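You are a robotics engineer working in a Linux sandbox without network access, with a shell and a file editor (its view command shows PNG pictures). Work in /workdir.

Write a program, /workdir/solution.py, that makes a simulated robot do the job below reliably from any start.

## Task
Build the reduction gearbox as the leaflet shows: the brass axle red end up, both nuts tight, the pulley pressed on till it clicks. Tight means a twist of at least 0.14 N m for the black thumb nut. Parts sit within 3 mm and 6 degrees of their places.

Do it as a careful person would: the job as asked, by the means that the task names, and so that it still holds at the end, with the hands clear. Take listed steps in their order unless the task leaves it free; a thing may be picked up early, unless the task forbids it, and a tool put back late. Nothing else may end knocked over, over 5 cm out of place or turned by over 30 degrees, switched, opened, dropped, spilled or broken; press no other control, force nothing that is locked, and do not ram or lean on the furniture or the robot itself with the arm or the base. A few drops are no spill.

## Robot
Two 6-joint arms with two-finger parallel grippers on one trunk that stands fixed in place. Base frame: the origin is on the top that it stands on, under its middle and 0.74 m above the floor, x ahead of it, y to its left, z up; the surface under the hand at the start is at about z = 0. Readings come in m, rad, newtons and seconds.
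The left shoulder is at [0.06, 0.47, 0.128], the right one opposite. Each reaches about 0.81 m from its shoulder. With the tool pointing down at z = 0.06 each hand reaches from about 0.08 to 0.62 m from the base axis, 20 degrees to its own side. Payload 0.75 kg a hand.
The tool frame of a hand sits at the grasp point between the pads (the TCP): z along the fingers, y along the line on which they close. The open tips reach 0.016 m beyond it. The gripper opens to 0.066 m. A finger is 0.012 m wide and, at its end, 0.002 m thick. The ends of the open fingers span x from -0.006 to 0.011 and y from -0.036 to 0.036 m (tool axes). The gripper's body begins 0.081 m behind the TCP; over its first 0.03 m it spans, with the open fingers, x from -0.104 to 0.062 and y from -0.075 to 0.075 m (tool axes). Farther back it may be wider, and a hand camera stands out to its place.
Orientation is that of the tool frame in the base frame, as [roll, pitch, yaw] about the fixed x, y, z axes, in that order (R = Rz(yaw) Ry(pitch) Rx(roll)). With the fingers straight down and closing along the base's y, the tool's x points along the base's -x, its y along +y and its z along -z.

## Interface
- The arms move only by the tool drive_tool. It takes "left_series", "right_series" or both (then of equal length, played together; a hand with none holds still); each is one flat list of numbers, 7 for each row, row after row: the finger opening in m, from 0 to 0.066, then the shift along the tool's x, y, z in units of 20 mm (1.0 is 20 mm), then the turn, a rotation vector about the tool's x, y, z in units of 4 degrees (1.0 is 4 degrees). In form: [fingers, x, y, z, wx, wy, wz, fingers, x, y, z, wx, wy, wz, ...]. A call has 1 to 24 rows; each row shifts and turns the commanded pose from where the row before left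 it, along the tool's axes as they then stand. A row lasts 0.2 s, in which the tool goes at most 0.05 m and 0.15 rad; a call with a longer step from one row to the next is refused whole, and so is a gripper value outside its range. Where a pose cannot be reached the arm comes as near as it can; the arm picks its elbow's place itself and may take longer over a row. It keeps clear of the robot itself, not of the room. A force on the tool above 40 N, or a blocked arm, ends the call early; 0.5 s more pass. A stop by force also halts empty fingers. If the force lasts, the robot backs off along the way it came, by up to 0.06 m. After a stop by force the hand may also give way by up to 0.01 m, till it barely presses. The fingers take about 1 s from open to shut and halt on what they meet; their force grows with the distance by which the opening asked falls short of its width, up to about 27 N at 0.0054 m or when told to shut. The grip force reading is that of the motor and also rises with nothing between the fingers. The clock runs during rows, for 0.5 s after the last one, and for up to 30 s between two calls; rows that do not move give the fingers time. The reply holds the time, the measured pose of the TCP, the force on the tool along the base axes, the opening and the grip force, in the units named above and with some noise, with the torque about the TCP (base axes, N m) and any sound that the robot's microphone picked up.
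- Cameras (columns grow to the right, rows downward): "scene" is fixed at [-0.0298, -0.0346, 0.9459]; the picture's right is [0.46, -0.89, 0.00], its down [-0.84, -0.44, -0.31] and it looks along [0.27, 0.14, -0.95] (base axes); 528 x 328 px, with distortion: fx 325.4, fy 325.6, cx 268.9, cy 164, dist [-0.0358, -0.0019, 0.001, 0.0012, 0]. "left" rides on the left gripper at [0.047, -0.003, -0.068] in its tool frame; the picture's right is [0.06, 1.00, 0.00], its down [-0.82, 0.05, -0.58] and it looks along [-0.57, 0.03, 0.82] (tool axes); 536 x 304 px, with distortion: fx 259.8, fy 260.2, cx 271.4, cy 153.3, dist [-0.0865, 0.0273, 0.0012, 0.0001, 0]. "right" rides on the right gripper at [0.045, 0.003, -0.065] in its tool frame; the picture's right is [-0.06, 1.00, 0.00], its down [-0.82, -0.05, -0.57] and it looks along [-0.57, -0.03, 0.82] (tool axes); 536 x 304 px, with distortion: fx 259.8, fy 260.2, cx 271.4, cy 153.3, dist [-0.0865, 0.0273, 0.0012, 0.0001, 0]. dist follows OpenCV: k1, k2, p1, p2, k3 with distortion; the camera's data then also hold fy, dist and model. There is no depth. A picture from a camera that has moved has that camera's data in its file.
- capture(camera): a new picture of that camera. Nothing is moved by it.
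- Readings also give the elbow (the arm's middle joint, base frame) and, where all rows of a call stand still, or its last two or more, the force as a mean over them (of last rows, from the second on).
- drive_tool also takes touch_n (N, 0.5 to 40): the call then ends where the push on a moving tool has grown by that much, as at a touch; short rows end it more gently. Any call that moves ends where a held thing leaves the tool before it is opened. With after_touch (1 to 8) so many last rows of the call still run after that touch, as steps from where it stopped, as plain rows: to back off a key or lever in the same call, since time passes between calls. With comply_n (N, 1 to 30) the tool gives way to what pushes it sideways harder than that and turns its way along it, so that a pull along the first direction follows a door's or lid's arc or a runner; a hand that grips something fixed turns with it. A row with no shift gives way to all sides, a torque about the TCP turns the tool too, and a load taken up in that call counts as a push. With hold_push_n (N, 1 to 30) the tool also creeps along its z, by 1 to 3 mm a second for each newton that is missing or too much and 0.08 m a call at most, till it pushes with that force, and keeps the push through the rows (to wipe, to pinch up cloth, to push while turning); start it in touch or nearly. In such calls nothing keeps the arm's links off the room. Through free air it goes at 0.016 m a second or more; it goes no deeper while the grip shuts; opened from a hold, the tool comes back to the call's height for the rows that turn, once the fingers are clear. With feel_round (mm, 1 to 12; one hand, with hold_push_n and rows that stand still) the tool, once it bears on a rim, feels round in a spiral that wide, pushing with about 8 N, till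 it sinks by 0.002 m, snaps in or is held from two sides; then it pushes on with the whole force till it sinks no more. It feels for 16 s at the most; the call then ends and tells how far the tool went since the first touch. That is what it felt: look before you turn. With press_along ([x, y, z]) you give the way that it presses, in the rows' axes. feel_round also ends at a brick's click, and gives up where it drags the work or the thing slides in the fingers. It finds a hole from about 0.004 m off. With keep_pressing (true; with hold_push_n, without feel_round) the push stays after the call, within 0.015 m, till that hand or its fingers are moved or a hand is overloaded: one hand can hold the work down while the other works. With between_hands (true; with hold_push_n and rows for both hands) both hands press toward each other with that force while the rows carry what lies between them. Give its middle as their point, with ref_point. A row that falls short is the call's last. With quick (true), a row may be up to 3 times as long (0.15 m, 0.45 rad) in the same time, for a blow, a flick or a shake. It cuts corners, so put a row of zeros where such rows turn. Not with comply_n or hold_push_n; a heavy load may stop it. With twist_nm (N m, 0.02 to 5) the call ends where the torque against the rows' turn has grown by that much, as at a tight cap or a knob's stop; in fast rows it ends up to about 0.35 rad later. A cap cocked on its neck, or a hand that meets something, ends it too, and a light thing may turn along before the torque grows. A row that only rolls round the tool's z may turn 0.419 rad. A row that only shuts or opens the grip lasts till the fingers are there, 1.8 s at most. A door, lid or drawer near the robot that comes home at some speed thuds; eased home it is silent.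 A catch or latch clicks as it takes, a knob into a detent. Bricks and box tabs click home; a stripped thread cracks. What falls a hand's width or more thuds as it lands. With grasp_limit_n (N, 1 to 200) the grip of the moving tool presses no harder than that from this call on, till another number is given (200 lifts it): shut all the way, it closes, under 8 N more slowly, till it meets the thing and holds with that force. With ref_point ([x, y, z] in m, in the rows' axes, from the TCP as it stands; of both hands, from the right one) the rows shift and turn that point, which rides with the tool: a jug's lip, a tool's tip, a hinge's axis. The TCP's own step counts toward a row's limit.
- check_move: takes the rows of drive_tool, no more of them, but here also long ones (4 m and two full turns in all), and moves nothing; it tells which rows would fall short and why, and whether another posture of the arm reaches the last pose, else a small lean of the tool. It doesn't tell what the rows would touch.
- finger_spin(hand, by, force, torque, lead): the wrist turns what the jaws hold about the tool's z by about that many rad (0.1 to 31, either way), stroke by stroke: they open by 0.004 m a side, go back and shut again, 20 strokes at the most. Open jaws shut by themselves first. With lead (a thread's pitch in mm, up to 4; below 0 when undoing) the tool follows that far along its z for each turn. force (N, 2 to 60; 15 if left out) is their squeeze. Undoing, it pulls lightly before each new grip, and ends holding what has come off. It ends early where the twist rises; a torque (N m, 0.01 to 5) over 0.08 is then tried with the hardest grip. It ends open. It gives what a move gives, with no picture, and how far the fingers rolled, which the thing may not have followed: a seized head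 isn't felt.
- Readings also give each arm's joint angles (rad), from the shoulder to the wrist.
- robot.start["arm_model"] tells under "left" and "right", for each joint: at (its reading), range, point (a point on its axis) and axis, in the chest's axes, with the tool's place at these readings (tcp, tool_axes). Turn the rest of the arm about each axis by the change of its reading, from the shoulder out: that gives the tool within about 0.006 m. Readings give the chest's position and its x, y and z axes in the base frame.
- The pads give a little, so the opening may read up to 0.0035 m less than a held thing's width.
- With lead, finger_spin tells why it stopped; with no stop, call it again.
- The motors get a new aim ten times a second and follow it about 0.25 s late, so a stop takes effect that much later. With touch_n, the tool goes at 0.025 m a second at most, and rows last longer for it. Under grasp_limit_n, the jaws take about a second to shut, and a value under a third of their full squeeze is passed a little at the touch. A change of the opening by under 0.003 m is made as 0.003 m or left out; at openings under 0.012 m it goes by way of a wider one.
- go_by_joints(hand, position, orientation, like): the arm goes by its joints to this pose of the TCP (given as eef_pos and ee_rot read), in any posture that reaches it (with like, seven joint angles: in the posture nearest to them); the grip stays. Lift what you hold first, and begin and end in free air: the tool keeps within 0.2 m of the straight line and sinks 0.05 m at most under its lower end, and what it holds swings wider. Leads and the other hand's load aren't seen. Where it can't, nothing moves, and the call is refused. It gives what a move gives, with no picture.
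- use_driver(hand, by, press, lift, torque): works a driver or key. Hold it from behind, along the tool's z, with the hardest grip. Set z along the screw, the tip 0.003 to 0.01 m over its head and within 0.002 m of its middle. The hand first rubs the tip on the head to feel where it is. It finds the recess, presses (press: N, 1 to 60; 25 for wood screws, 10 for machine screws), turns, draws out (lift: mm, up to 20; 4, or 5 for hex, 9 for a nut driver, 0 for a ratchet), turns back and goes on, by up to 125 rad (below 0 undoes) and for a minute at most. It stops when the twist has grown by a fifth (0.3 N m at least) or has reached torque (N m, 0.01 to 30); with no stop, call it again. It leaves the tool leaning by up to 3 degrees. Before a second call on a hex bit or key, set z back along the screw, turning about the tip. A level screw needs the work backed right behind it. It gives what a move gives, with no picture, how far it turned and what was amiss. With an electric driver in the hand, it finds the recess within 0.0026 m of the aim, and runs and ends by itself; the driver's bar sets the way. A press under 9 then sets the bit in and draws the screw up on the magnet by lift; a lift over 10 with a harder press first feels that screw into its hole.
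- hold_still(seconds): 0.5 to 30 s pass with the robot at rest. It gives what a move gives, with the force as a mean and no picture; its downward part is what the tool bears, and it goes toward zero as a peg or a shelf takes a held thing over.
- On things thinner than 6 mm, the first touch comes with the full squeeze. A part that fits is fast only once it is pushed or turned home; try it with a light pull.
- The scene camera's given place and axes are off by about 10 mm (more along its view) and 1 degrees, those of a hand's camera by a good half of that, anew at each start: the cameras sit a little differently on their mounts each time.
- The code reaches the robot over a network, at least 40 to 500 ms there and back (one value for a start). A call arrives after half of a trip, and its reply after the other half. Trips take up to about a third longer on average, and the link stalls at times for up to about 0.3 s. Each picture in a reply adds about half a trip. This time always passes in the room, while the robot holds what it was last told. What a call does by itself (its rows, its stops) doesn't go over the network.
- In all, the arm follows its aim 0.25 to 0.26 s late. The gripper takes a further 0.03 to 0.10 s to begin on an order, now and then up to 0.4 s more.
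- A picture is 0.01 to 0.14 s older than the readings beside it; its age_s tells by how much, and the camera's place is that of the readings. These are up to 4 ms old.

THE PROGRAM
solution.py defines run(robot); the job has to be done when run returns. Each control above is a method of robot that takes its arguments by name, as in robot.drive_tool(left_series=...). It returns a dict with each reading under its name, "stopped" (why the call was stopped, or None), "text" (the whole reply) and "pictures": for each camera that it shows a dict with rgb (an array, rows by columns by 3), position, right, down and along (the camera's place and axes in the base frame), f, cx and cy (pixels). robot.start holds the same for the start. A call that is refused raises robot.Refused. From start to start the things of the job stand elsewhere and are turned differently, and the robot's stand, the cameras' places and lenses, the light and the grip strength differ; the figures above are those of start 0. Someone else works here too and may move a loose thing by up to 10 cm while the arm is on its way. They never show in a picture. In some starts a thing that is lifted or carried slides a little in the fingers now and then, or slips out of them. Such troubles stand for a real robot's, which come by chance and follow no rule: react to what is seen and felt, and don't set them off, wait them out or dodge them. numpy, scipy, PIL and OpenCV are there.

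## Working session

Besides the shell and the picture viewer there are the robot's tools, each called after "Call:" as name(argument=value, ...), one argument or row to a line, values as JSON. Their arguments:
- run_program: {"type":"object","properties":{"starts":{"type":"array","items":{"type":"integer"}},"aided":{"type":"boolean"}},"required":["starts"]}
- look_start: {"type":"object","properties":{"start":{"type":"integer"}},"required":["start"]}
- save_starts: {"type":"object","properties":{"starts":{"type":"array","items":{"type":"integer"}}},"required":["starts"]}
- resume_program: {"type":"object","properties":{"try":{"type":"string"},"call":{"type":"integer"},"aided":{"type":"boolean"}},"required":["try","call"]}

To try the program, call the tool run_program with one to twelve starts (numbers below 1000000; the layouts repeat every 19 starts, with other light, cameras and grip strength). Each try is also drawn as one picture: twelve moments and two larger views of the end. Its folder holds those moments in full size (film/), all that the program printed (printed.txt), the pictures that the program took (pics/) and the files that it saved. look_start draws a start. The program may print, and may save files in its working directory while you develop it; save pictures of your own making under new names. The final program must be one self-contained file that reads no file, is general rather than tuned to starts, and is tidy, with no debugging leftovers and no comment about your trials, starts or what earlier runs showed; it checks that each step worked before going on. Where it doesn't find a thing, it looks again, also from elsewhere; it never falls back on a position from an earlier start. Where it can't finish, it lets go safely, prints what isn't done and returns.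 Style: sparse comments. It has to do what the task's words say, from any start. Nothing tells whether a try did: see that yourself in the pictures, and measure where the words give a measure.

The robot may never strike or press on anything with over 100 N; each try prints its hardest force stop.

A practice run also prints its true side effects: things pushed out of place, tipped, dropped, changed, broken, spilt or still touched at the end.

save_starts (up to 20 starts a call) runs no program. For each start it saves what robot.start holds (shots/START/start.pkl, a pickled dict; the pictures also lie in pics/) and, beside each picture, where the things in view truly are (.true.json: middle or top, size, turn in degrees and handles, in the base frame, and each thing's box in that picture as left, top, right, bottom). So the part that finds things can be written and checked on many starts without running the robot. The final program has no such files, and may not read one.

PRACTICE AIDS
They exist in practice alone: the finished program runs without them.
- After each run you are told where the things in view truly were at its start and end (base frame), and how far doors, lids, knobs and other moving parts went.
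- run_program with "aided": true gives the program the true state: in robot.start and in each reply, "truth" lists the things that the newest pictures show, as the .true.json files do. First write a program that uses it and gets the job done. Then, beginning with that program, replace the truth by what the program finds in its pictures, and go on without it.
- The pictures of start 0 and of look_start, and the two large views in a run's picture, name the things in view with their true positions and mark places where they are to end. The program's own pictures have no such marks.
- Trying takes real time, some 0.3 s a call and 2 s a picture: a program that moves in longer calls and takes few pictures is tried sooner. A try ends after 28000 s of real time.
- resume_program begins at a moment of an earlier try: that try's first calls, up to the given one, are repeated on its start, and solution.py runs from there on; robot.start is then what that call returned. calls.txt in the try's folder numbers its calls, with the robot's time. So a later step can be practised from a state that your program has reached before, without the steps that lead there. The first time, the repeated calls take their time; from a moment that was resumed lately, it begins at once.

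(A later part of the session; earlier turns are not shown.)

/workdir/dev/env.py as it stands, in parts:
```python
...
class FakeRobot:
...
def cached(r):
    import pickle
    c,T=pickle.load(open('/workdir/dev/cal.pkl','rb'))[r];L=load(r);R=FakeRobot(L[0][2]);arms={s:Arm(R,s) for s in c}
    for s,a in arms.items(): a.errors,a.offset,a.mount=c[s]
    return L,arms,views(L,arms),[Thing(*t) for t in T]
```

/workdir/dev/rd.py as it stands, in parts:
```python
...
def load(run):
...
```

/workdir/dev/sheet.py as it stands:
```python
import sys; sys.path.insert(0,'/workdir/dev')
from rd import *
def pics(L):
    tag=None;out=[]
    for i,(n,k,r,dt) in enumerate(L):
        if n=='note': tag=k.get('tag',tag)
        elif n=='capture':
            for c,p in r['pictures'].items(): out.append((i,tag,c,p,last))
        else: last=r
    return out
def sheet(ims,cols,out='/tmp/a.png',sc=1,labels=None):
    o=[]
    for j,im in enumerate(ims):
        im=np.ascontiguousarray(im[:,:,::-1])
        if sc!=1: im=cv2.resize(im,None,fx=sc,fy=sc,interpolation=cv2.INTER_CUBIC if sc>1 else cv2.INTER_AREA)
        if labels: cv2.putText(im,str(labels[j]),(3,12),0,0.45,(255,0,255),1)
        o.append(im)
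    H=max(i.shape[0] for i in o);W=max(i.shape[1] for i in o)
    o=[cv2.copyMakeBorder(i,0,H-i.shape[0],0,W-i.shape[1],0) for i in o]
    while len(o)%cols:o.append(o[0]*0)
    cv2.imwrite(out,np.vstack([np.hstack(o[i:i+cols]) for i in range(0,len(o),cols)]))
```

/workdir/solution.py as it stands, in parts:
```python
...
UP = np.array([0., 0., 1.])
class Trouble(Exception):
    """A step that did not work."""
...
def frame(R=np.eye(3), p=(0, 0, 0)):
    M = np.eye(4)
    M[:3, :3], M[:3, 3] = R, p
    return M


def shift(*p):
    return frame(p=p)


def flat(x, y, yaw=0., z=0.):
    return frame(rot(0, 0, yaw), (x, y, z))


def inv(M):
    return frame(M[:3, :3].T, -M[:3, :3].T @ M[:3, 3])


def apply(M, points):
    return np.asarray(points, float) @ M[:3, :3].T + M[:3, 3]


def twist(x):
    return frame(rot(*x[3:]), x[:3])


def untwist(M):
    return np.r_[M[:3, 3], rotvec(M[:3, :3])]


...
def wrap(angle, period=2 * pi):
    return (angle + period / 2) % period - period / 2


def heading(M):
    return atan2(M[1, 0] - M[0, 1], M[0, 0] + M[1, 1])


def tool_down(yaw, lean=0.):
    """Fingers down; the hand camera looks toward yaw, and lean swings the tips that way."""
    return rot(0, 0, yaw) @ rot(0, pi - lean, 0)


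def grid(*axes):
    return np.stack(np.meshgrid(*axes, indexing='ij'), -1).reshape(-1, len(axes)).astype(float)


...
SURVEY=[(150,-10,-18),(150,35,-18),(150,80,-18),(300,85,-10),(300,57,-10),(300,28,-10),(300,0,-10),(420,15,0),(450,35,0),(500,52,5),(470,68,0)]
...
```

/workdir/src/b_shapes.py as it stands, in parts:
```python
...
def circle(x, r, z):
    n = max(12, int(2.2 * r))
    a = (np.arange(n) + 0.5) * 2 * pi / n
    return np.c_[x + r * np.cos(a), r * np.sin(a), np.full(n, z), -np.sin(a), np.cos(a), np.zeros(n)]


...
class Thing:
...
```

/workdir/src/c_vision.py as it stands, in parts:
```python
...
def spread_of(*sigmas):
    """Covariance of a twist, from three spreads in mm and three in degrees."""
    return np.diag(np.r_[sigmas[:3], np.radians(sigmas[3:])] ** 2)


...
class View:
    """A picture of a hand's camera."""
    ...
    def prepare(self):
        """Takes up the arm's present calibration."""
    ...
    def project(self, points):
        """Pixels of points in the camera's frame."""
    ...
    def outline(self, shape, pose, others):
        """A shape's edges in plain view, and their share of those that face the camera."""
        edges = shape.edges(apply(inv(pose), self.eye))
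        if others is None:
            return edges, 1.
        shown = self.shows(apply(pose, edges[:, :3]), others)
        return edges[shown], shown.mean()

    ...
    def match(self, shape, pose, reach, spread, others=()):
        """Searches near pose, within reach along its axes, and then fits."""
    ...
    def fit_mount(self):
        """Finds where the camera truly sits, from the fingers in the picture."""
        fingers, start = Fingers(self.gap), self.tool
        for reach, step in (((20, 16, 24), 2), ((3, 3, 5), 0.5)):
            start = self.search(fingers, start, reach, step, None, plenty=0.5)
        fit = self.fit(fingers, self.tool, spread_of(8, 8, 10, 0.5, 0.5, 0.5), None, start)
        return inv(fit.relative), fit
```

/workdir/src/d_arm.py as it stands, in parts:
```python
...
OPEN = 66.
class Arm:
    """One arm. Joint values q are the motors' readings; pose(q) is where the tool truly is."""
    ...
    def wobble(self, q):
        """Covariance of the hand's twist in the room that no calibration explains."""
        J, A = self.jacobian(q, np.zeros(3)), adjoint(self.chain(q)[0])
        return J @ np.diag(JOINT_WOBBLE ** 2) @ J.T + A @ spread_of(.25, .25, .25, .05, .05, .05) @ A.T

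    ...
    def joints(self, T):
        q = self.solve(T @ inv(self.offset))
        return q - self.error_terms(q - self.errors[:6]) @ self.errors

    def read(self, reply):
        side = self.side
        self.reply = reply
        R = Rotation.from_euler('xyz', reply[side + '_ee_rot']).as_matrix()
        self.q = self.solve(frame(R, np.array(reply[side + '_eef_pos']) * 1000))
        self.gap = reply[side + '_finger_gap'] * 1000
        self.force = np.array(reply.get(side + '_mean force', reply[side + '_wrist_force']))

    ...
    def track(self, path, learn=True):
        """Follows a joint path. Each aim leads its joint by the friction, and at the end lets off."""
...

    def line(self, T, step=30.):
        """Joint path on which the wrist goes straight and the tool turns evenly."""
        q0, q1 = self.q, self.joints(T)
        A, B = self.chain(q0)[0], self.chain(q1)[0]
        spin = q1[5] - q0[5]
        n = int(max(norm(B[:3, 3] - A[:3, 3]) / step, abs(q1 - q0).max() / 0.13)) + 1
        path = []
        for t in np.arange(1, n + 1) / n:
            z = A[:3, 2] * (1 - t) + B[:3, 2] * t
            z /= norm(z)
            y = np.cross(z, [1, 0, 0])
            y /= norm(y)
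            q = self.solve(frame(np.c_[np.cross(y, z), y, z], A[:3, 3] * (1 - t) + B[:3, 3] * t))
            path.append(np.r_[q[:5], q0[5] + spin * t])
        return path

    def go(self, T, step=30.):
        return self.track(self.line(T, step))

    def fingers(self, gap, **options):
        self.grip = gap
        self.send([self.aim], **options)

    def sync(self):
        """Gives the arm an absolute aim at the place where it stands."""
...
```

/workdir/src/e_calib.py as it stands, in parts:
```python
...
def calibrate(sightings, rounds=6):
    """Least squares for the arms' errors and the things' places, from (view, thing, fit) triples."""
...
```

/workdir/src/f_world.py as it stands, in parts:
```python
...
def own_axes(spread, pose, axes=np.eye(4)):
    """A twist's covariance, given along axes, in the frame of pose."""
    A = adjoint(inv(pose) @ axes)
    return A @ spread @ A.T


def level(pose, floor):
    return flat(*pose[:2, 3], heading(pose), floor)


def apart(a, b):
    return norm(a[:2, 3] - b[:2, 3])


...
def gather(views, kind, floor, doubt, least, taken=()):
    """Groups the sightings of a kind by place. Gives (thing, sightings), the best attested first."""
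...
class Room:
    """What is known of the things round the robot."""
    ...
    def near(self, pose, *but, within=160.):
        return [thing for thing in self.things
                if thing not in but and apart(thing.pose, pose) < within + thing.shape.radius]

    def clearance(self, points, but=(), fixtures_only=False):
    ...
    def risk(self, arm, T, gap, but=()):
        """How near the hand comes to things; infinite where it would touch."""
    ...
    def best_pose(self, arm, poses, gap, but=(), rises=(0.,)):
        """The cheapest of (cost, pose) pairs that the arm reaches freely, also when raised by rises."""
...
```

```bash
cd /workdir; python - <<'EOF'
s=open('src/d_arm.py').read()
s=s.replace('''    def line(self, T, step=30.):
        """Joint path on which the wrist goes straight and the tool turns evenly."""
        q0, q1 = self.q, self.joints(T)''','''    def line(self, T, step, start=None):
        """Joint path on which the tool goes straight and turns evenly."""
        q0, q1 = self.q if start is None else start, self.joints(T)''')
s=s.replace('''    def go(self, T, step=30.):
        return self.track(self.line(T, step))
''','''    def go(self, T, step=30., learn=True):
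        return self.track(self.line(T, step), learn)

    def look(self):
        return View(self.robot.capture(camera=self.side)['pictures'][self.side], self)

    def polar(self, radius, inward, lean, height):
        yaw = -radians(inward) * np.sign(self.shoulder[1])
        return frame(tool_down(yaw, radians(lean)), (*self.shoulder[:2] + [radius * cos(yaw), radius * sin(yaw)], height))
''')
open('src/d_arm.py','w').write(s)
EOF
cat > src/g_job.py <<'EOF'


# ---------------------------------------------------------------- the job

class Grip(NamedTuple):
    """How a part is held: its width there, the height of the fingertips on it and of the grip's top."""
    width: float
    tips: float
    top: float


class Step(NamedTuple):
    """A part's place along the bed, and its foot's height when seated and when it first meets the bed."""
    kind: str
    x: float
    seat: float
    mouth: float


GRIPS = {'motor': Grip(24, 18.5, 27), 'steel axle': Grip(6, 33, 53), 'brass axle': Grip(6, 43, 65),
         'long collar': Grip(13, 4, 18), 'short collar': Grip(13, 1.8, 9), 'white gear': Grip(18, 8, 16),
         'yellow gear': Grip(18, 8, 16), 'green gear': Grip(16, 7.8, 14), 'bridge plate': Grip(24, -2.5, 6),
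         'thumb nut': Grip(22, 2.5, 12), 'pulley': Grip(34, 2.5, 14)}
STEPS = [Step('motor', POCKET, 4, 20), Step('steel axle', FIRST, 20, 32), Step('steel axle', MIDDLE, 20, 32),
         Step('brass axle', OUTPUT, 20, 32), Step('long collar', OUTPUT, 32, 86), Step('short collar', MIDDLE, 32, 74),
         Step('white gear', FIRST, 32, 74), Step('yellow gear', MIDDLE, 41, 74), Step('green gear', OUTPUT, 50, 86),
         Step('bridge plate', 0, 64.7, 86), Step('thumb nut', POSTS[0], 70.7, 81), Step('thumb nut', POSTS[1], 70.7, 81),
         Step('pulley', OUTPUT, 74, 86)]
CRUISE = 130.
SPARE = 12.


def grasp_pose(kind, pose, yaw, lean):
    """The tool's pose that holds a part which stands at pose."""
    grip, R = GRIPS[kind], tool_down(yaw, lean)
    tips = max(grip.tips, 1.5 - pose[2, 3])
    pad = R @ [0 if kind == 'thumb nut' else 2, 0, TIP - (grip.top - tips) / 2]
    lowest = min((R @ [x, 0, TIP])[2] for x in (-3, 9))
    return frame(R, (*pose[:2, 3] - pad[:2], pose[2, 3] + tips - lowest))


class Job:
    def __init__(self, robot):
        self.robot = robot
        self.arms = [Arm(robot, side) for side in ('right', 'left')]
        self.room = Room(self.arms)
        self.load = self.hold = self.hold_spread = None
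        self.placed = []

    # ------------------------------------------------------------ moving about

    def cruise(self):
        return CRUISE + (max(0, self.hold[2, 3] - TIP) if self.load else 0)

    def move(self, arm, T, step=30.):
        if not arm.go(T, step):
            raise Trouble(f'the {arm.side} hand was stopped: {arm.reply["stopped"]}')

    def travel(self, arm, T):
        """Up, across and down to T, by way of free space where the straight way is barred."""
        for other in self.arms:
            if other is not arm and apart(other.pose(), other.polar(*PARKED)) > 30:
                self.cross(other, other.polar(*PARKED))
        self.cross(arm, T)

    def cross(self, arm, T):
        now = arm.pose()
        start, end = (shift(0, 0, max(0, self.cruise() - M[2, 3])) @ M for M in (now, T))
        if start[2, 3] > now[2, 3] + 5:
            self.move(arm, start, 20)
        if any(self.room.risk(arm, arm.pose(q), arm.grip, [self.load]) > 30 for q in arm.line(end, 30)[:-1]):
            middle = [260, np.clip((start[1, 3] + end[1, 3]) / 2, *sorted(arm.shoulder[1] * np.array([0.3, 0.8]))),
                      max(start[2, 3], end[2, 3])]
            for M in (start, end):
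                self.move(arm, frame(M[:3, :3], middle), 40)
        self.move(arm, end, 40)
        if end[2, 3] > T[2, 3]:
            self.move(arm, T, 20)

    # ------------------------------------------------------------ finding things

    def survey(self):
        for arm in self.arms:
            arm.sync()
            arm.mount = View(self.robot.start['pictures'][arm.side], arm).fit_mount()[0]
            self.move(arm, arm.polar(*PARKED), 40)
        views = []
        for arm in self.arms:
            for spot in SURVEY:
                self.travel(arm, arm.polar(*spot, 200))
                views.append(arm.look())
            own = [view.fit_mount() for view in views[-len(SURVEY)::2]]
            twists = [untwist(mount @ inv(arm.mount)) for mount, fit in own if fit.support > 0.85]
            arm.mount = twist(np.median(twists or [np.zeros(6)], 0)) @ arm.mount
        for view in views:
            view.prepare()
        sightings = gather(views, 'bed', 0, 8, 0.6)[0][1] + gather(views, 'bridge plate', REST_HEIGHT, 8, 0.6)[0][1]
        calibrate(sightings)
        for view in views:
            view.prepare()
        self.bed, self.bridge = sightings[0][1], sightings[-1][1]
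        self.room.things = [self.bed, self.bridge]
        self.room.leaflet = self.bridge.pose[0, 3] + 75
        self.room.fixtures.append((REST, level(self.bridge.pose, 0)))
        for kind in ('rack', 'green gear', 'yellow gear', 'pulley', 'white gear', 'thumb nut', 'short collar',
                     'long collar', 'motor'):
            for thing, seen in gather(views, kind, 0, 1.5, 0.5, self.room.things)[:LOOSE.get(kind, 1)]:
                self.room.things.append(thing)
                sightings += seen
        calibrate(sightings)
        rack = self.first('rack')
        axles = [Thing(kind, rack.pose @ shift(x, 0, 4)) for kind, x in zip(('steel axle', 'steel axle', 'brass axle'), SLOTS)]
        self.room.things += axles
        for arm in self.arms[::-1]:
            sightings += self.circle_round(arm)
        calibrate(sightings)
        for axle, x in zip(axles, SLOTS):
            axle.pose = rack.pose @ shift(x, 0, 4)
        for arm in self.arms: trace('calib', arm.side, np.degrees(arm.errors), untwist(arm.offset) * [1, 1, 1, 57, 57, 57])  # dev

    def circle_round(self, arm):
        """Looks at the bed or the bridge plate with the wrist turned several ways."""
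        target = min(self.bed, self.bridge, key=lambda thing: norm(thing.pose[:2, 3] - arm.shoulder[:2]) - 60 * (thing is self.bed))
        point = target.pose[:3, 3]
        outward = atan2(*(point - arm.shoulder)[1::-1])
        sightings = []
        for turn, wanted in ((-130, -10), (-70, 5), (0, 15), (70, -15), (130, 0)):
            poses = []
            for lean, ahead in itertools.product((-25, -15, -5, 5, 15), (-15, 20, 55)):
                R = tool_down(outward + radians(turn), radians(lean))
                poses.append((abs(lean - wanted) / 10 + abs(ahead - 20) / 50,
                              frame(R, point - R @ [ahead, 0, 0] - R[:, 2] * 140)))
            cost, T = self.room.best_pose(arm, poses, OPEN)
            if cost > 8:
                continue
            self.travel(arm, T)
            view = arm.look()
            for thing in self.room.things:
                others = self.room.near(thing.pose, thing)
                if thing.shape.paint and norm(thing.pose[:3, 3] - view.eye) < 350 \
                        and view.outline(thing.shape, thing.pose, others)[1] > (0.9 if thing.shape.round else 0.4):
                    fit = view.match(thing.shape, thing.pose, (7, 7, 0), self.doubt(view, thing.pose, 5), others)
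                    if fit.support > 0.6:
                        sightings.append((view, thing, fit))
        return sightings

    @staticmethod
    def doubt(view, pose, times):
        return ON_TABLE + own_axes(view.arm.wobble(view.q), pose) * times ** 2

    def first(self, kind):
        return next(thing for thing in self.room.things if thing.kind == kind and thing not in self.placed)

    # ------------------------------------------------------------ planning

    def options(self, arm, kind, pose, lean, but, rise):
        yaws = np.radians(np.arange(0, 360, 15)) if SHAPES[kind].round else heading(pose) + np.array([0, pi])
        poses = [(0., grasp_pose(kind, pose, yaw, lean)) for yaw in yaws]
        top = CRUISE + max(0, GRIPS[kind].tips) - poses[0][1][2, 3]
        return self.room.best_pose(arm, poses, GRIPS[kind].width + SPARE, but, (0, 15, max(top, rise)))

    def plan(self, part, goal, rise, arms=None):
        """The best (cost, arm, pose to take the part, pose to set it at goal)."""
        best = np.inf, None, None, None
        for lean in (0,) if part.kind == 'thumb nut' and goal[2, 3] > 50 else (0, 8, -8, 16, -16, 24, -24, 32, -32):
            for arm in arms or self.arms:
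                cost = (lean / 14) ** 2 + 0.3 * (lean < 0)
                if cost >= best[0]:
                    continue
                take = self.options(arm, part.kind, part.pose, radians(lean), [part], 0)
                if cost + take[0] >= best[0]:
                    continue
                put = self.options(arm, part.kind, goal, radians(lean), [part], rise)
                if not part.shape.round and put[1] is not None:
                    T = goal @ inv(part.pose) @ take[1]
                    put = self.room.best_pose(arm, [(0, T)], GRIPS[part.kind].width + SPARE, [part], (0, rise))
                if cost + take[0] + put[0] < best[0]:
                    best = cost + take[0] + put[0], arm, take[1], put[1]
        return best

    # ------------------------------------------------------------ picking

    def pick(self, arm, part, T):
        grip, floor = GRIPS[part.kind], part.pose[2, 3]
        yaw, lean = heading(T @ twist([0, 0, 0, 0, pi, 0])), asin(-T[2, 0])
        lean = atan2(T[2, 0], -T[2, 2])
        yaw = atan2(T[1, 1], T[0, 1]) - pi / 2
        if arm.grip < OPEN:
            arm.fingers(OPEN)
        self.travel(arm, T @ shift(0, 0, -max(50, (CRUISE - T[2, 3]) / cos(lean))))
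        view = arm.look()
        others = self.room.near(part.pose, part)
        fit = view.match(part.shape, part.pose, (6, 6, 0), self.doubt(view, part.pose, 2), others)
        trace('far', part.kind, fit.support, fit.seen, untwist(inv(part.pose) @ fit.pose) * [1, 1, 1, 57, 57, 57], view=view, fits=[(part.shape, fit.pose, others)])  # dev
        if fit.support < 0.45:
            raise Trouble(f'the {part.kind} is not where it was')
        arm.fingers(grip.width + SPARE)
        for rise in (part.shape.height - grip.tips + 8, 0):
            pose = level(fit.pose, fit.pose[2, 3])
            if not part.shape.round:
                yaw += wrap(heading(pose) - yaw, pi)
            self.move(arm, shift(0, 0, rise) @ grasp_pose(part.kind, pose, yaw, lean), 12)
            view = arm.look()
            last = fit
            fit = view.match(part.shape, fit.pose, (2.5, 2.5, 0), fit.spread + own_axes(arm.wobble(view.q), fit.pose) + spread_of(1, 1, 0, 0, 0, 5), others)
            trace('near', fit.support, fit.seen, untwist(inv(last.pose) @ fit.pose) * [1, 1, 1, 57, 57, 57], 'z', fit.pose[2, 3], 'in tool', (inv(view.tool) @ fit.pose)[:3, 3], 'F', arm.force, view=view, fits=[(part.shape, fit.pose, others)])  # dev
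        arm.fingers(0)
        self.load, self.hold = part, inv(view.tool) @ fit.pose
        self.hold[1, 3] = 0
        self.hold_spread = own_axes(spread_of(0.8, 0.3, 1, 0.5, 1.5, 1), self.hold, frame(p=self.hold[:3, 3])) + spread_of(0, 0, 0, 0, 0, 5 if part.shape.round else 0.1)
        trace('shut', arm.gap, arm.reply[arm.side + '_grip_force'], arm.force)  # dev
        self.move(arm, shift(0, 0, 30) @ arm.pose(), 8)
        self.see_load(arm.look())

    def see_load(self, view):
        pose = view.tool @ self.hold
        fit = view.match(self.load.shape, pose, (1.5, 1.5, 0), self.hold_spread)
        trace('held', view.gap, fit.support, fit.seen, 'moved', (inv(view.tool) @ fit.pose - self.hold)[:3, 3], 'up', np.degrees((inv(view.tool) @ fit.pose)[:2, 2]), 'sd', np.sqrt(np.diag(fit.spread)) * [1, 1, 1, 57, 57, 57], view=view, fits=[(self.load.shape, fit.pose, [])])  # dev
        if fit.support > 0.4:
            self.hold = inv(view.tool) @ fit.pose
        self.load.pose = view.tool @ self.hold

    # ------------------------------------------------------------ placing

    def see_bed(self, view, spread, reach):
        bed = self.bed
        others = [thing for thing in self.placed] + ([self.load] if self.load else [])
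        fit = view.match(bed.shape, bed.pose, (reach, reach, 0), spread, others)
        trace('bed', fit.support, fit.seen, untwist(inv(bed.pose) @ fit.pose) * [1, 1, 1, 57, 57, 57], 'sd', np.sqrt(np.diag(fit.spread)) * [1, 1, 1, 57, 57, 57], view=view, fits=[(bed.shape, fit.pose, others)])  # dev
        if fit.support > 0.4:
            self.set_bed(fit.pose)
            return fit.spread
        return spread

    def set_bed(self, pose):
        for thing in self.placed:
            thing.pose = pose @ inv(self.bed.pose) @ thing.pose
        self.bed.pose = pose

    def over(self, x, z, T):
        """The tool's pose, turned about like T, that holds the load upright at this place of the bed."""
        goal = self.bed.pose @ shift(x, 0, z)
        if self.load.shape.round:
            goal = goal @ flat(0, 0, heading(inv(goal) @ T @ self.hold))
        return goal @ inv(self.hold)

    def place(self, arm, step, T):
        self.set_bed(level(self.bed.pose, 0))
        spread = None
        for above in (45, 12, 4):
            goal = self.over(step.x, step.mouth + above, T)
            self.travel(arm, goal) if spread is None else self.move(arm, goal, 12)
            view = arm.look()
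            self.see_load(view)
            spread = self.see_bed(view, self.doubt(view, self.bed.pose, 2), 6) if spread is None else \
                self.see_bed(view, spread + own_axes(arm.wobble(view.q), self.bed.pose) * 0.3, 1.5)
            trace('off', self.offset(arm, step))  # dev
        z = step.mouth + 4
        while z > step.seat - 2:
            z = max(step.seat - 2, z - (3 if z > step.mouth - 6 else 8))
            arm.go(self.over(step.x, z, T), 4, learn=False)
            off = self.offset(arm, step)
            trace('down', z, off, arm.force, sounds(arm))  # dev
            if off[2] + step.seat > z + 3.5 and off[2] > 3:
                self.see_load(arm.look())
                now = arm.pose()
                arm.read(self.robot.drive_tool(**{arm.side + '_series': [0.] * 7 * 4}, hold_push_n=8, feel_round=4,
                                               press_along=(-now[2, :3]).tolist()))
                trace('felt', self.offset(arm, step), arm.force, arm.reply['text'].split('clock')[0], sounds(arm))  # dev
                arm.sync()
                z = self.offset(arm, step)[2] + step.seat
                if z > step.mouth - 3:
                    raise Trouble('no way in')
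        self.see_load(arm.look())
        if step.kind == 'thumb nut':
            raise Trouble('nut')
        arm.fingers(GRIPS[step.kind].width + 8)
        part, self.load = self.load, None
        part.pose = self.bed.pose @ shift(step.x, 0, step.seat)
        self.placed.append(part)
        self.move(arm, shift(0, 0, step.mouth - step.seat + 35) @ arm.pose(), 10)
        arm.fingers(OPEN)
        view = arm.look()
        self.see_bed(view, self.doubt(view, self.bed.pose, 2), 3)
        trace('truth', [(t['name'], t['centre'], t['tilt']) for t in self.robot.last_truth if norm(np.array(t['centre'][:2]) * 1000 - part.pose[:2, 3]) < 15])  # dev

    def offset(self, arm, step):
        return (inv(self.bed.pose) @ arm.pose() @ self.hold)[:3, 3] - [step.x, 0, step.seat]

    def relay(self, part, goal, rise):
        best = np.inf, None
        for spot in grid(range(140, 361, 40), range(-120, 121, 40)):
            pose = flat(*spot)
            if self.room.clearance(pose[None, :3, 3] + 3 * UP, [part]) < 40:
                continue
            dummy = Thing(part.kind, pose)
            a = self.plan(part, pose, 0)
            if a[0] < best[0]:
                b = self.plan(dummy, goal, rise)
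                if a[0] + b[0] < best[0]:
                    best = a[0] + b[0], a, pose
            if best[0] < 1.5:
                break
        _, (_, arm, take, put), pose = best
        self.pick(arm, part, take)
        goal = flat(*pose[:2, 3], heading(put @ self.hold)) @ inv(self.hold)
        self.travel(arm, shift(0, 0, 10) @ goal)
        arm.go(shift(0, 0, -2) @ goal, 4, learn=False)
        arm.fingers(GRIPS[part.kind].width + SPARE)
        part.pose, self.load = pose, None
        self.move(arm, shift(0, 0, 40) @ arm.pose(), 10)

    def do(self, step):
        goal, rise = self.bed.pose @ shift(step.x, 0, step.seat), step.mouth - step.seat + 45
        part = self.first(step.kind)
        cost, arm, take, put = self.plan(part, goal, rise)
        if cost > 8 and 'axle' not in step.kind:
            self.relay(part, goal, rise)
            cost, arm, take, put = self.plan(part, goal, rise)
        trace('=== plan', step, cost, arm.side, arm.joints(take), arm.joints(put))  # dev
        self.pick(arm, part, take)
        self.place(arm, step, put)


PARKED = 210, 0, 0, 220


def run(robot):
    robot = Logged(robot)  # dev
    job = Job(robot)
    job.survey()
    for step in STEPS:
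        job.do(step)
EOF
cat > dev/log.py <<'EOF'

import pickle as _pk, time as _tm, os as _os
np.set_printoptions(suppress=True,linewidth=250,precision=1)
_LOG=[None,0]
def sounds(arm):
    return [l for l in arm.reply['text'].split('\n') if l and not l.startswith(('left','right','chest','clock'))] or ''
def trace(*a,view=None,fits=()):
    tag=f'[{_LOG[0].n}]' if _LOG[0] else ''
    print(tag,*[f'{x:.2f}' if isinstance(x,(float,np.floating)) else x for x in a],flush=True)
    if view is not None and _LOG[0]:
        im=cv2.resize(view.rgb,None,fx=2,fy=2,interpolation=cv2.INTER_CUBIC) if getattr(view,'im',None) is None else view.im
        for shape,pose,others in fits:
            e=view.outline(shape,pose,others)[0]
            for u in view.project(apply(inv(view.camera)@pose,e[:,:3])): cv2.circle(im,(int((u[0]+.5)*2),int((u[1]+.5)*2)),1,(255,0,255),-1)
        view.im=im; cv2.imwrite(f'v{_LOG[0].n:04d}.jpg',im[:,:,::-1])
class Logged:
    def __init__(self, robot):
        self._r=robot; self.start=robot.start; self.Refused=robot.Refused; self.last_truth=[]
        self._f=open('log.pkl','wb'); self.n=0; _LOG[0]=self
        self._put('start',{},robot.start,0)
    def _put(self,name,k,r,dt):
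        q=dict(r)
        if q.get('pictures'):
            self.last_truth=q.get('truth') or []
            q['pictures']={c:dict(p,rgb=None,png=cv2.imencode('.png',p['rgb'])[1].tobytes()) for c,p in q['pictures'].items()}
        _pk.dump((name,k,q,dt),self._f); self._f.flush()
    def __getattr__(self,name):
        def call(**k):
            t=_tm.time(); r=getattr(self._r,name)(**k); self.n+=1
            self._put(name,k,r,_tm.time()-t); return r
        return call
EOF
cat > build.sh <<'EOF'
#!/bin/bash
cd /workdir
if [ "$1" = final ]; then cat src/*.py | grep -v '# dev$' > solution.py; else cat src/*.py dev/log.py $1 > solution.py; fi
python -m py_compile solution.py && wc -l solution.py
EOF
chmod +x build.sh; cat >> dev/env.py <<'EOF'
def trace(*a,**k): pass
EOF
cat > /tmp/t.py <<'EOF'
exec(open('/workdir/dev/env.py').read())
import time
for r in ['008_start0/','009_start1/','009_start12/','009_start6/']:
    L,arms,V,T=cached(r);j=Job(FakeRobot(L[0][2]));j.arms=[arms['right'],arms['left']]
    T=[t for t in T if 'axle' not in t.kind];j.room.things=T;j.bed=j.first('bed');j.bridge=j.first('bridge plate');rack=j.first('rack')
    T+=[Thing(kind, rack.pose @ shift(x, 0, 4)) for kind, x in zip(('steel axle', 'steel axle', 'brass axle'), SLOTS)]
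    j.room.leaflet=j.bridge.pose[0,3]+75;print(r)
    for st in STEPS:
        t0=time.time();goal=j.bed.pose@shift(st.x,0,st.seat);p=j.first(st.kind);c,a,take,put=j.plan(p,goal,st.mouth-st.seat+45)
        print('  ',st.kind,round(c,1),a and (a.side,round(np.degrees(atan2(take[2,0],-take[2,2]))),round(np.degrees(wrap(atan2(put[1,1],put[0,1])-pi/2-heading(j.bed.pose)))),a.joints(take)[2].round(2),a.joints(put)[2].round(2)),round(time.time()-t0,1))
        p.pose=goal;j.placed.append(p)
EOF
python /tmp/t.py 2>&1 | sed 's/np.float64//g' | paste - - - | cut -c1-230
```

```text
008_start0/	   motor 4.5 ('left', -16, 147, (2.66), (1.09)) 0.2	   steel axle 1.6 ('left', -16, 102, (2.63), (1.19)) 0.1
   steel axle 1.5 ('left', -16, 102, (2.55), (1.23)) 0.1	   brass axle 1.5 ('left', -16, 87, (2.44), (1.24)) 0.1	   long collar 1.4 ('right', -8, -18, (1.1), (1.82)) 0.4
   short collar 4.6 ('left', 8, -33, (1.42), (1.04)) 0.5	   white gear 0.0 ('right', 0, -153, (2.02), (1.69)) 0.0	   yellow gear 6.6 ('right', 24, 177, (1.03), (1.6)) 0.3
   green gear 1.5 ('left', -8, 87, (1.98), (1.06)) 0.1	   bridge plate 2.5 ('right', -16, -180, (1.04), (1.79)) 0.0	   thumb nut inf None 0.0
   thumb nut 3.9 ('left', 0, 177, (1.58), (0.81)) 0.1	   pulley 0.1 ('right', 0, -168, (2.17), (1.74)) 0.1	009_start1/
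   motor 3.6 ('left', 8, -44, (1.68), (1.32)) 1.1	   steel axle 0.3 ('left', -8, 31, (2.65), (1.33)) 0.0	   steel axle 0.9 ('left', -8, 31, (2.59), (1.15)) 0.1
   brass axle 2.1 ('left', -16, 31, (2.59), (1.11)) 0.1	   long collar 0.4 ('right', 0, 151, (1.35), (1.4)) 0.2	   short collar 1.5 ('left', 8, -179, (1.44), (1.19)) 0.2
   white gear 0.3 ('left', 0, 16, (1.87), (1.17)) 0.0	   yellow gear 0.6 ('left', -8, 31, (1.97), (1.16)) 0.1	   green gear 1.9 ('left', -16, 31, (2.7), (1.14)) 0.1
   bridge plate 1.0 ('left', -8, 0, (1.17), (1.16)) 0.0	   thumb nut 0.8 ('left', 0, 1, (1.97), (1.43)) 0.1	   thumb nut 1.8 ('right', 0, -179, (1.58), (1.55)) 0.2
   pulley 1.7 ('left', -16, 16, (2.4), (1.09)) 0.1	009_start12/	   motor 5.0 ('left', -16, 156, (2.22), (1.27)) 0.7
   steel axle 0.7 ('left', -8, -174, (2.7), (1.33)) 0.2	   steel axle 0.2 ('left', 0, -159, (2.58), (1.34)) 0.1	   brass axle 0.0 ('left', 0, -144, (2.5), (1.49)) 0.0
   long collar 0.5 ('left', 0, -144, (2.18), (1.53)) 0.1	   short collar 1.6 ('left', 8, 6, (2.68), (1.53)) 0.2	   white gear 0.4 ('right', 0, 6, (1.65), (1.69)) 0.2
   yellow gear 0.2 ('left', 0, -159, (2.22), (1.34)) 0.1	   green gear 0.0 ('left', 0, -144, (2.44), (1.5)) 0.0	   bridge plate 0.6 ('left', 0, 0, (1.28), (1.3)) 0.0
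   thumb nut inf None 0.1	   thumb nut 1.9 ('left', 0, -174, (1.12), (1.66)) 0.1	   pulley 0.0 ('right', 0, 6, (2.17), (1.28)) 0.0
009_start6/	   motor 2.6 ('left', -8, 168, (1.3), (1.92)) 0.5	   steel axle 0.0 ('left', 0, 168, (2.55), (1.88)) 0.0
   steel axle 0.0 ('left', 0, 168, (2.48), (2.01)) 0.0	   brass axle 0.0 ('left', 0, 168, (2.38), (2.12)) 0.0	   long collar 0.3 ('left', 0, 168, (1.37), (2.16)) 0.1
   short collar 0.4 ('left', 0, 168, (2.23), (2.04)) 0.2	   white gear 0.0 ('left', 0, 168, (1.55), (1.9)) 0.0	   yellow gear 0.0 ('left', 0, 168, (1.74), (2.01)) 0.0
   green gear 0.1 ('left', 0, 168, (1.89), (2.13)) 0.0	   bridge plate 1.1 ('left', 8, -180, (1.17), (1.85)) 0.0	   thumb nut 1.4 ('left', 0, -177, (1.72), (1.6)) 0.1
   thumb nut 1.9 ('left', 0, -177, (1.21), (2.25)) 0.2	   pulley 1.5 ('left', 8, -177, (1.17), (1.99)) 0.2	
```

```bash
cd /workdir && ls -la . src dev && wc -l src/*.py && cat build.sh && cat src/a_geo.py src/b_shapes.py
```

```text
.:
total 48
drwxr-xr-x  8 agent agent  4096 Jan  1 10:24 .
drwxr-xr-x 22 root  root   4096 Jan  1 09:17 ..
-rwxr-xr-x  1 agent agent   201 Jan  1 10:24 build.sh
drwxr-xr-x  2 agent agent  4096 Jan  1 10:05 dev
drwxr-xr-x  2 agent agent  4096 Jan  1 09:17 pics
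drwxr-xr-x 16 agent agent  4096 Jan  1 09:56 runs
drwxr-xr-x 21 agent agent  4096 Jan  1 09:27 shots
-rw-r--r--  1 agent agent 10654 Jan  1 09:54 solution.py
drwxr-xr-x  2 agent agent  4096 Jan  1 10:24 src
drwxr-xr-x  3 agent agent  4096 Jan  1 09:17 start0

dev:
total 104
drwxr-xr-x 2 agent agent  4096 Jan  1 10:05 .
drwxr-xr-x 8 agent agent  4096 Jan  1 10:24 ..
-rw-r--r-- 1 agent agent  1194 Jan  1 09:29 base0.py
-rw-r--r-- 1 agent agent  2407 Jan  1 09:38 bed0.py
-rw-r--r-- 1 agent agent  2350 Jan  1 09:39 bed1.py
-rw-r--r-- 1 agent agent 27599 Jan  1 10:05 cal.pkl
-rw-r--r-- 1 agent agent  3857 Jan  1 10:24 env.py
-rw-r--r-- 1 agent agent  1401 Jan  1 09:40 err.py
-rw-r--r-- 1 agent agent  1602 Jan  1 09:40 fing.py
-rw-r--r-- 1 agent agent  3624 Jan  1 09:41 fing2.py
-rw-r--r-- 1 agent agent  1346 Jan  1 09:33 kin0.py
-rw-r--r-- 1 agent agent  1644 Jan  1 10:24 log.py
-rw-r--r-- 1 agent agent   675 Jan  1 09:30 mont.py
-rw-r--r-- 1 agent agent  1552 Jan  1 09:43 parts0.py
-rw-r--r-- 1 agent agent   551 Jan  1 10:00 rd.py
-rw-r--r-- 1 agent agent   928 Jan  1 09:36 sheet.py
-rw-r--r-- 1 agent agent  1117 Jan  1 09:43 stiff.py
-rw-r--r-- 1 agent agent  1010 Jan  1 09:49 t_stair.py
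-rw-r--r-- 1 agent agent   674 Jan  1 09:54 t_survey.py
-rw-r--r-- 1 agent agent  3745 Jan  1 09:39 v0.py

src:
total 80
drwxr-xr-x 2 agent agent  4096 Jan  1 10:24 .
drwxr-xr-x 8 agent agent  4096 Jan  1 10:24 ..
-rw-r--r-- 1 agent agent  1825 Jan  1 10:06 a_geo.py
-rw-r--r-- 1 agent agent  7015 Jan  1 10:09 b_shapes.py
-rw-r--r-- 1 agent agent 14048 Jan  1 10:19 c_vision.py
-rw-r--r-- 1 agent agent  8269 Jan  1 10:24 d_arm.py
-rw-r--r-- 1 agent agent  2785 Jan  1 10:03 e_calib.py
-rw-r--r-- 1 agent agent  6925 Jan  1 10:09 f_world.py
-rw-r--r-- 1 agent agent 16723 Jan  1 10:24 g_job.py
   85 src/a_geo.py
  131 src/b_shapes.py
  261 src/c_vision.py
  178 src/d_arm.py
   52 src/e_calib.py
  143 src/f_world.py
  333 src/g_job.py
 1183 total
#!/bin/bash
cd /workdir
if [ "$1" = final ]; then cat src/*.py | grep -v '# dev$' > solution.py; else cat src/*.py dev/log.py $1 > solution.py; fi
python -m py_compile solution.py && wc -l solution.py
"""Builds the reduction gearbox of the leaflet. Lengths are in mm, angles in rad."""
import itertools
from functools import cached_property, lru_cache
from math import acos, asin, atan2, cos, hypot, pi, radians, sin
from typing import NamedTuple

import cv2
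import numpy as np
from numpy.linalg import norm
from scipy.spatial.transform import Rotation

UP = np.array([0., 0., 1.])


class Trouble(Exception):
    """A step that did not work."""


# ---------------------------------------------------------------- geometry

def rot(*vector):
    return cv2.Rodrigues(np.array(vector, float))[0]


def rotvec(R):
    return Rotation.from_matrix(R).as_rotvec()


def frame(R=np.eye(3), p=(0, 0, 0)):
    M = np.eye(4)
    M[:3, :3], M[:3, 3] = R, p
    return M


def shift(*p):
    return frame(p=p)


def flat(x, y, yaw=0., z=0.):
    return frame(rot(0, 0, yaw), (x, y, z))


def inv(M):
    return frame(M[:3, :3].T, -M[:3, :3].T @ M[:3, 3])


def apply(M, points):
    return np.asarray(points, float) @ M[:3, :3].T + M[:3, 3]


def twist(x):
    return frame(rot(*x[3:]), x[:3])


def untwist(M):
    return np.r_[M[:3, 3], rotvec(M[:3, :3])]


def skew(p):
    return np.array([[0, -p[2], p[1]], [p[2], 0, -p[0]], [-p[1], p[0], 0]])


def adjoint(M):
    A = np.zeros((6, 6))
    A[:3, :3] = A[3:, 3:] = M[:3, :3]
    A[:3, 3:] = skew(M[:3, 3]) @ M[:3, :3]
    return A


def wrap(angle, period=2 * pi):
    return (angle + period / 2) % period - period / 2


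def heading(M):
    return atan2(M[1, 0] - M[0, 1], M[0, 0] + M[1, 1])


def tool_down(yaw, lean=0.):
    """Fingers down; the hand camera looks toward yaw, and lean swings the tips that way."""
    return rot(0, 0, yaw) @ rot(0, pi - lean, 0)


def grid(*axes):
    return np.stack(np.meshgrid(*axes, indexing='ij'), -1).reshape(-1, len(axes)).astype(float)



# ---------------------------------------------------------------- shapes

def circle(x, r, z):
    n = max(12, int(2.2 * r))
    a = (np.arange(n) + 0.5) * 2 * pi / n
    return np.c_[x + r * np.cos(a), r * np.sin(a), np.full(n, z), -np.sin(a), np.cos(a), np.zeros(n)]


def segment(a, b, step=4.):
    a, b = np.array(a, float), np.array(b, float)
    n = max(2, int(norm(b - a) / step))
    t = (np.arange(n)[:, None] + 0.5) / n
    return np.c_[a + t * (b - a), np.tile((b - a) / norm(b - a), (n, 1))]


def tooth_edges(count, z):
    pitch, edges = 2 * pi / count, []
    for side in (-1, 1):
        tip, root = (rot(0, 0, side * half * pitch) @ [0.6 * (count + out), 0, z]
                     for half, out in ((0.12, 2), (0.34, -2)))
        edges.append(np.r_[(tip + root) / 2, (tip - root) / norm(tip - root)])
    edges.append([0.6 * (count + 2) - 0.15, 0, z, 0, 1, 0])
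    pairs = np.reshape(edges, (-1, 3))
    return np.vstack([(pairs @ rot(0, 0, -k * pitch)).reshape(-1, 6) for k in range(count)])


class Shape:
    """Upright solids along the x axis, with the origin in the middle of the foot.

    rounds and cores: (x, radius, bottom, top), with and without clean edges; blocks: (half length,
    half width, bottom, top); rings: (x, radius, height); teeth: (count, bottom, top); paint:
    (colour, x, radius or half sizes, height).
    """

    def __init__(self, rounds=(), cores=(), blocks=(), rings=(), teeth=None, paint=()):
        self.rounds, self.blocks, self.teeth, self.paint = rounds, blocks, teeth, paint
        self.solids = [*rounds, *cores] + ([(0, 0.6 * teeth[0] - 0.5, *teeth[1:])] if teeth else [])
        self.height = max(solid[3] for solid in [*self.solids, *blocks])
        self.round = not blocks
        self.radius = max([solid[1] for solid in self.solids] + [block[0] for block in blocks])
        edges = [circle(*ring) for ring in rings] + [circle(x, r, z) for x, r, *ends in rounds for z in ends]
        for length, width, *ends in blocks:
            for side, z in itertools.product((-1, 1), ends):
                edges += [segment((5 - length, side * width, z), (length - 5, side * width, z), 6),
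                          segment((side * length, 5 - width, z), (side * length, width - 5, z))]
        self.fixed = np.vstack(edges + [np.zeros((0, 6))])
        if teeth:
            self.fine = tooth_edges(teeth[0], teeth[2])
            self.blurred = np.vstack([circle(0, 0.6 * teeth[0] + 0.3, z) for z in teeth[1:]])

    def edges(self, eye):
        """Rows of point and direction, for the edges that can be seen from eye."""
        edges = [self.fixed]
        if self.teeth:
            edges.append(self.fine if norm(eye) < TEETH_RANGE else self.blurred)
        for x, r, bottom, top in self.rounds:
            bearing = atan2(eye[1], eye[0] - x)
            half = acos(min(1, r / max(hypot(eye[0] - x, eye[1]), 1e-6)))
            if half > 0.5 and top - bottom > 4:
                for a in (bearing - half, bearing + half):
                    foot = x + r * cos(a), r * sin(a)
                    edges.append(segment((*foot, bottom + 1), (*foot, top - 1), 2.5))
        edges = np.vstack(edges)
        return edges[~self.hides(edges[:, :3], eye)]

    def hides(self, points, eye, slack=0.3):
        way = eye - points
        way[abs(way) < 1e-9] = 1e-9
        hidden = np.zeros(len(points), bool)
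        for x, r, bottom, top in self.solids:
            out = points[:, :2] - [x, 0]
            a, b = (way[:, :2] ** 2).sum(1), (out * way[:, :2]).sum(1)
            root = np.sqrt(np.maximum(b * b - a * ((out ** 2).sum(1) - (r - slack) ** 2), 0))
            levels = (np.array([[bottom + slack], [top - slack]]) - points[:, 2]) / way[:, 2]
            hidden |= (np.maximum((-b - root) / a, levels.min(0)).clip(0)
                       < np.minimum((root - b) / a, levels.max(0)).clip(None, 1))
        for length, width, bottom, top in self.blocks:
            low = (np.array([-length, -width, bottom]) + slack - points) / way
            high = (np.array([length, width, top]) - slack - points) / way
            hidden |= np.minimum(low, high).max(1).clip(0) < np.maximum(low, high).min(1).clip(None, 1)
        return hidden

    def distance(self, points):
        x, y, z = points.T
        sides = [(np.hypot(x - at, y) - r, bottom, top) for at, r, bottom, top in self.solids]
        sides += [(np.maximum(abs(x) - length, abs(y) - width), bottom, top)
                  for length, width, bottom, top in self.blocks]
        return np.min([np.maximum(side, np.maximum(bottom - z, z - top)) for side, bottom, top in sides], 0)


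TEETH_RANGE = 190.
POCKET, FIRST, MIDDLE, OUTPUT, POSTS = -55., -25., 7.4, 42.2, (-84., 84.)
BUSHES = FIRST, MIDDLE, OUTPUT
SLOTS = -38., 0., 38.
SHAPES = {
    'bed': Shape(blocks=[(98, 32, 0, 20.1)],
                 rounds=[(x, 7.45, 20.1, 32) for x in BUSHES] + [(x, 6.3, 20.1, 64.7) for x in POSTS]
                 + [(x, 2.8, 64.7, 80.5) for x in POSTS],
                 rings=[(POCKET, 12.2, 20.1), (OUTPUT, 12, 20.1)] + [(x, 3.9, 32) for x in BUSHES],
                 paint=[('blue', 0, (98, 32), 18), ('red', OUTPUT, 12, 20)]),
    'bridge plate': Shape(blocks=[(95.9, 11.9, 0, 6)],
                          rings=[(x, 3.4, 6) for x in BUSHES + POSTS] + [(OUTPUT, 9, 6)],
                          paint=[('pale', 0, (96, 12), 6), ('red', OUTPUT, 9, 6)]),
    'rack': Shape(blocks=[(56, 13, 0, 3.8)], rounds=[(x, 7.9, 3.8, 17.5) for x in SLOTS],
                  rings=[(x, 3, 4.8) for x in (-19, 19)],
                  paint=[('dark', 0, (56, 13), 4), ('red', SLOTS[2], 3.5, 65)]),
    'motor': Shape(rounds=[(0, 11.8, 0.6, 27.5)], teeth=(14, 28, 36.2), paint=[('brass', 0, 9, 35)]),
    'steel axle': Shape(rounds=[(0, 3, 1, 53)]),
    'brass axle': Shape(rounds=[(0, 3, 1, 65)]),
    'long collar': Shape(rounds=[(0, 6.5, 0, 17.8)], rings=[(0, 3.3, 17.8)], paint=[('black', 0, 7.5, 9)]),
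    'short collar': Shape(rounds=[(0, 6.5, 0, 8.7)], rings=[(0, 3.3, 8.7)], paint=[('orange', 0, 7, 5)]),
    'white gear': Shape(teeth=(36, 0, 6), cores=[(0, 8.5, 6, 16)], rings=[(0, 3.1, 16)],
                        paint=[('pale', 0, 21, 6), ('dark', 0, 5, 14)]),
    'yellow gear': Shape(teeth=(40, 0, 6), cores=[(0, 8.5, 6, 16)], rings=[(0, 3.1, 16)],
                         paint=[('yellow', 0, 24, 5)]),
    'green gear': Shape(teeth=(44, 0, 6), rounds=[(0, 8, 6, 14)], rings=[(0, 3.1, 14)],
                        paint=[('green', 0, 26.5, 5)]),
    'thumb nut': Shape(rounds=[(0, 10.85, 3, 11.9)], rings=[(0, 3, 11.9)], paint=[('black', 0, 11.5, 6)]),
    'pulley': Shape(rounds=[(0, 17, 0.7, 14)], paint=[('red', 0, 17.5, 8)]),
}


class Thing:
    def __init__(self, kind, pose):
        self.kind, self.shape, self.pose = kind, SHAPES[kind], pose

    def covers(self, pose):
        """Whether the middle of pose lies within this thing's outline."""
        return self.shape.distance(apply(inv(self.pose) @ pose, np.zeros((1, 3))) * [1, 1, 0] + [0, 0, 3.5])[0] < 3
```

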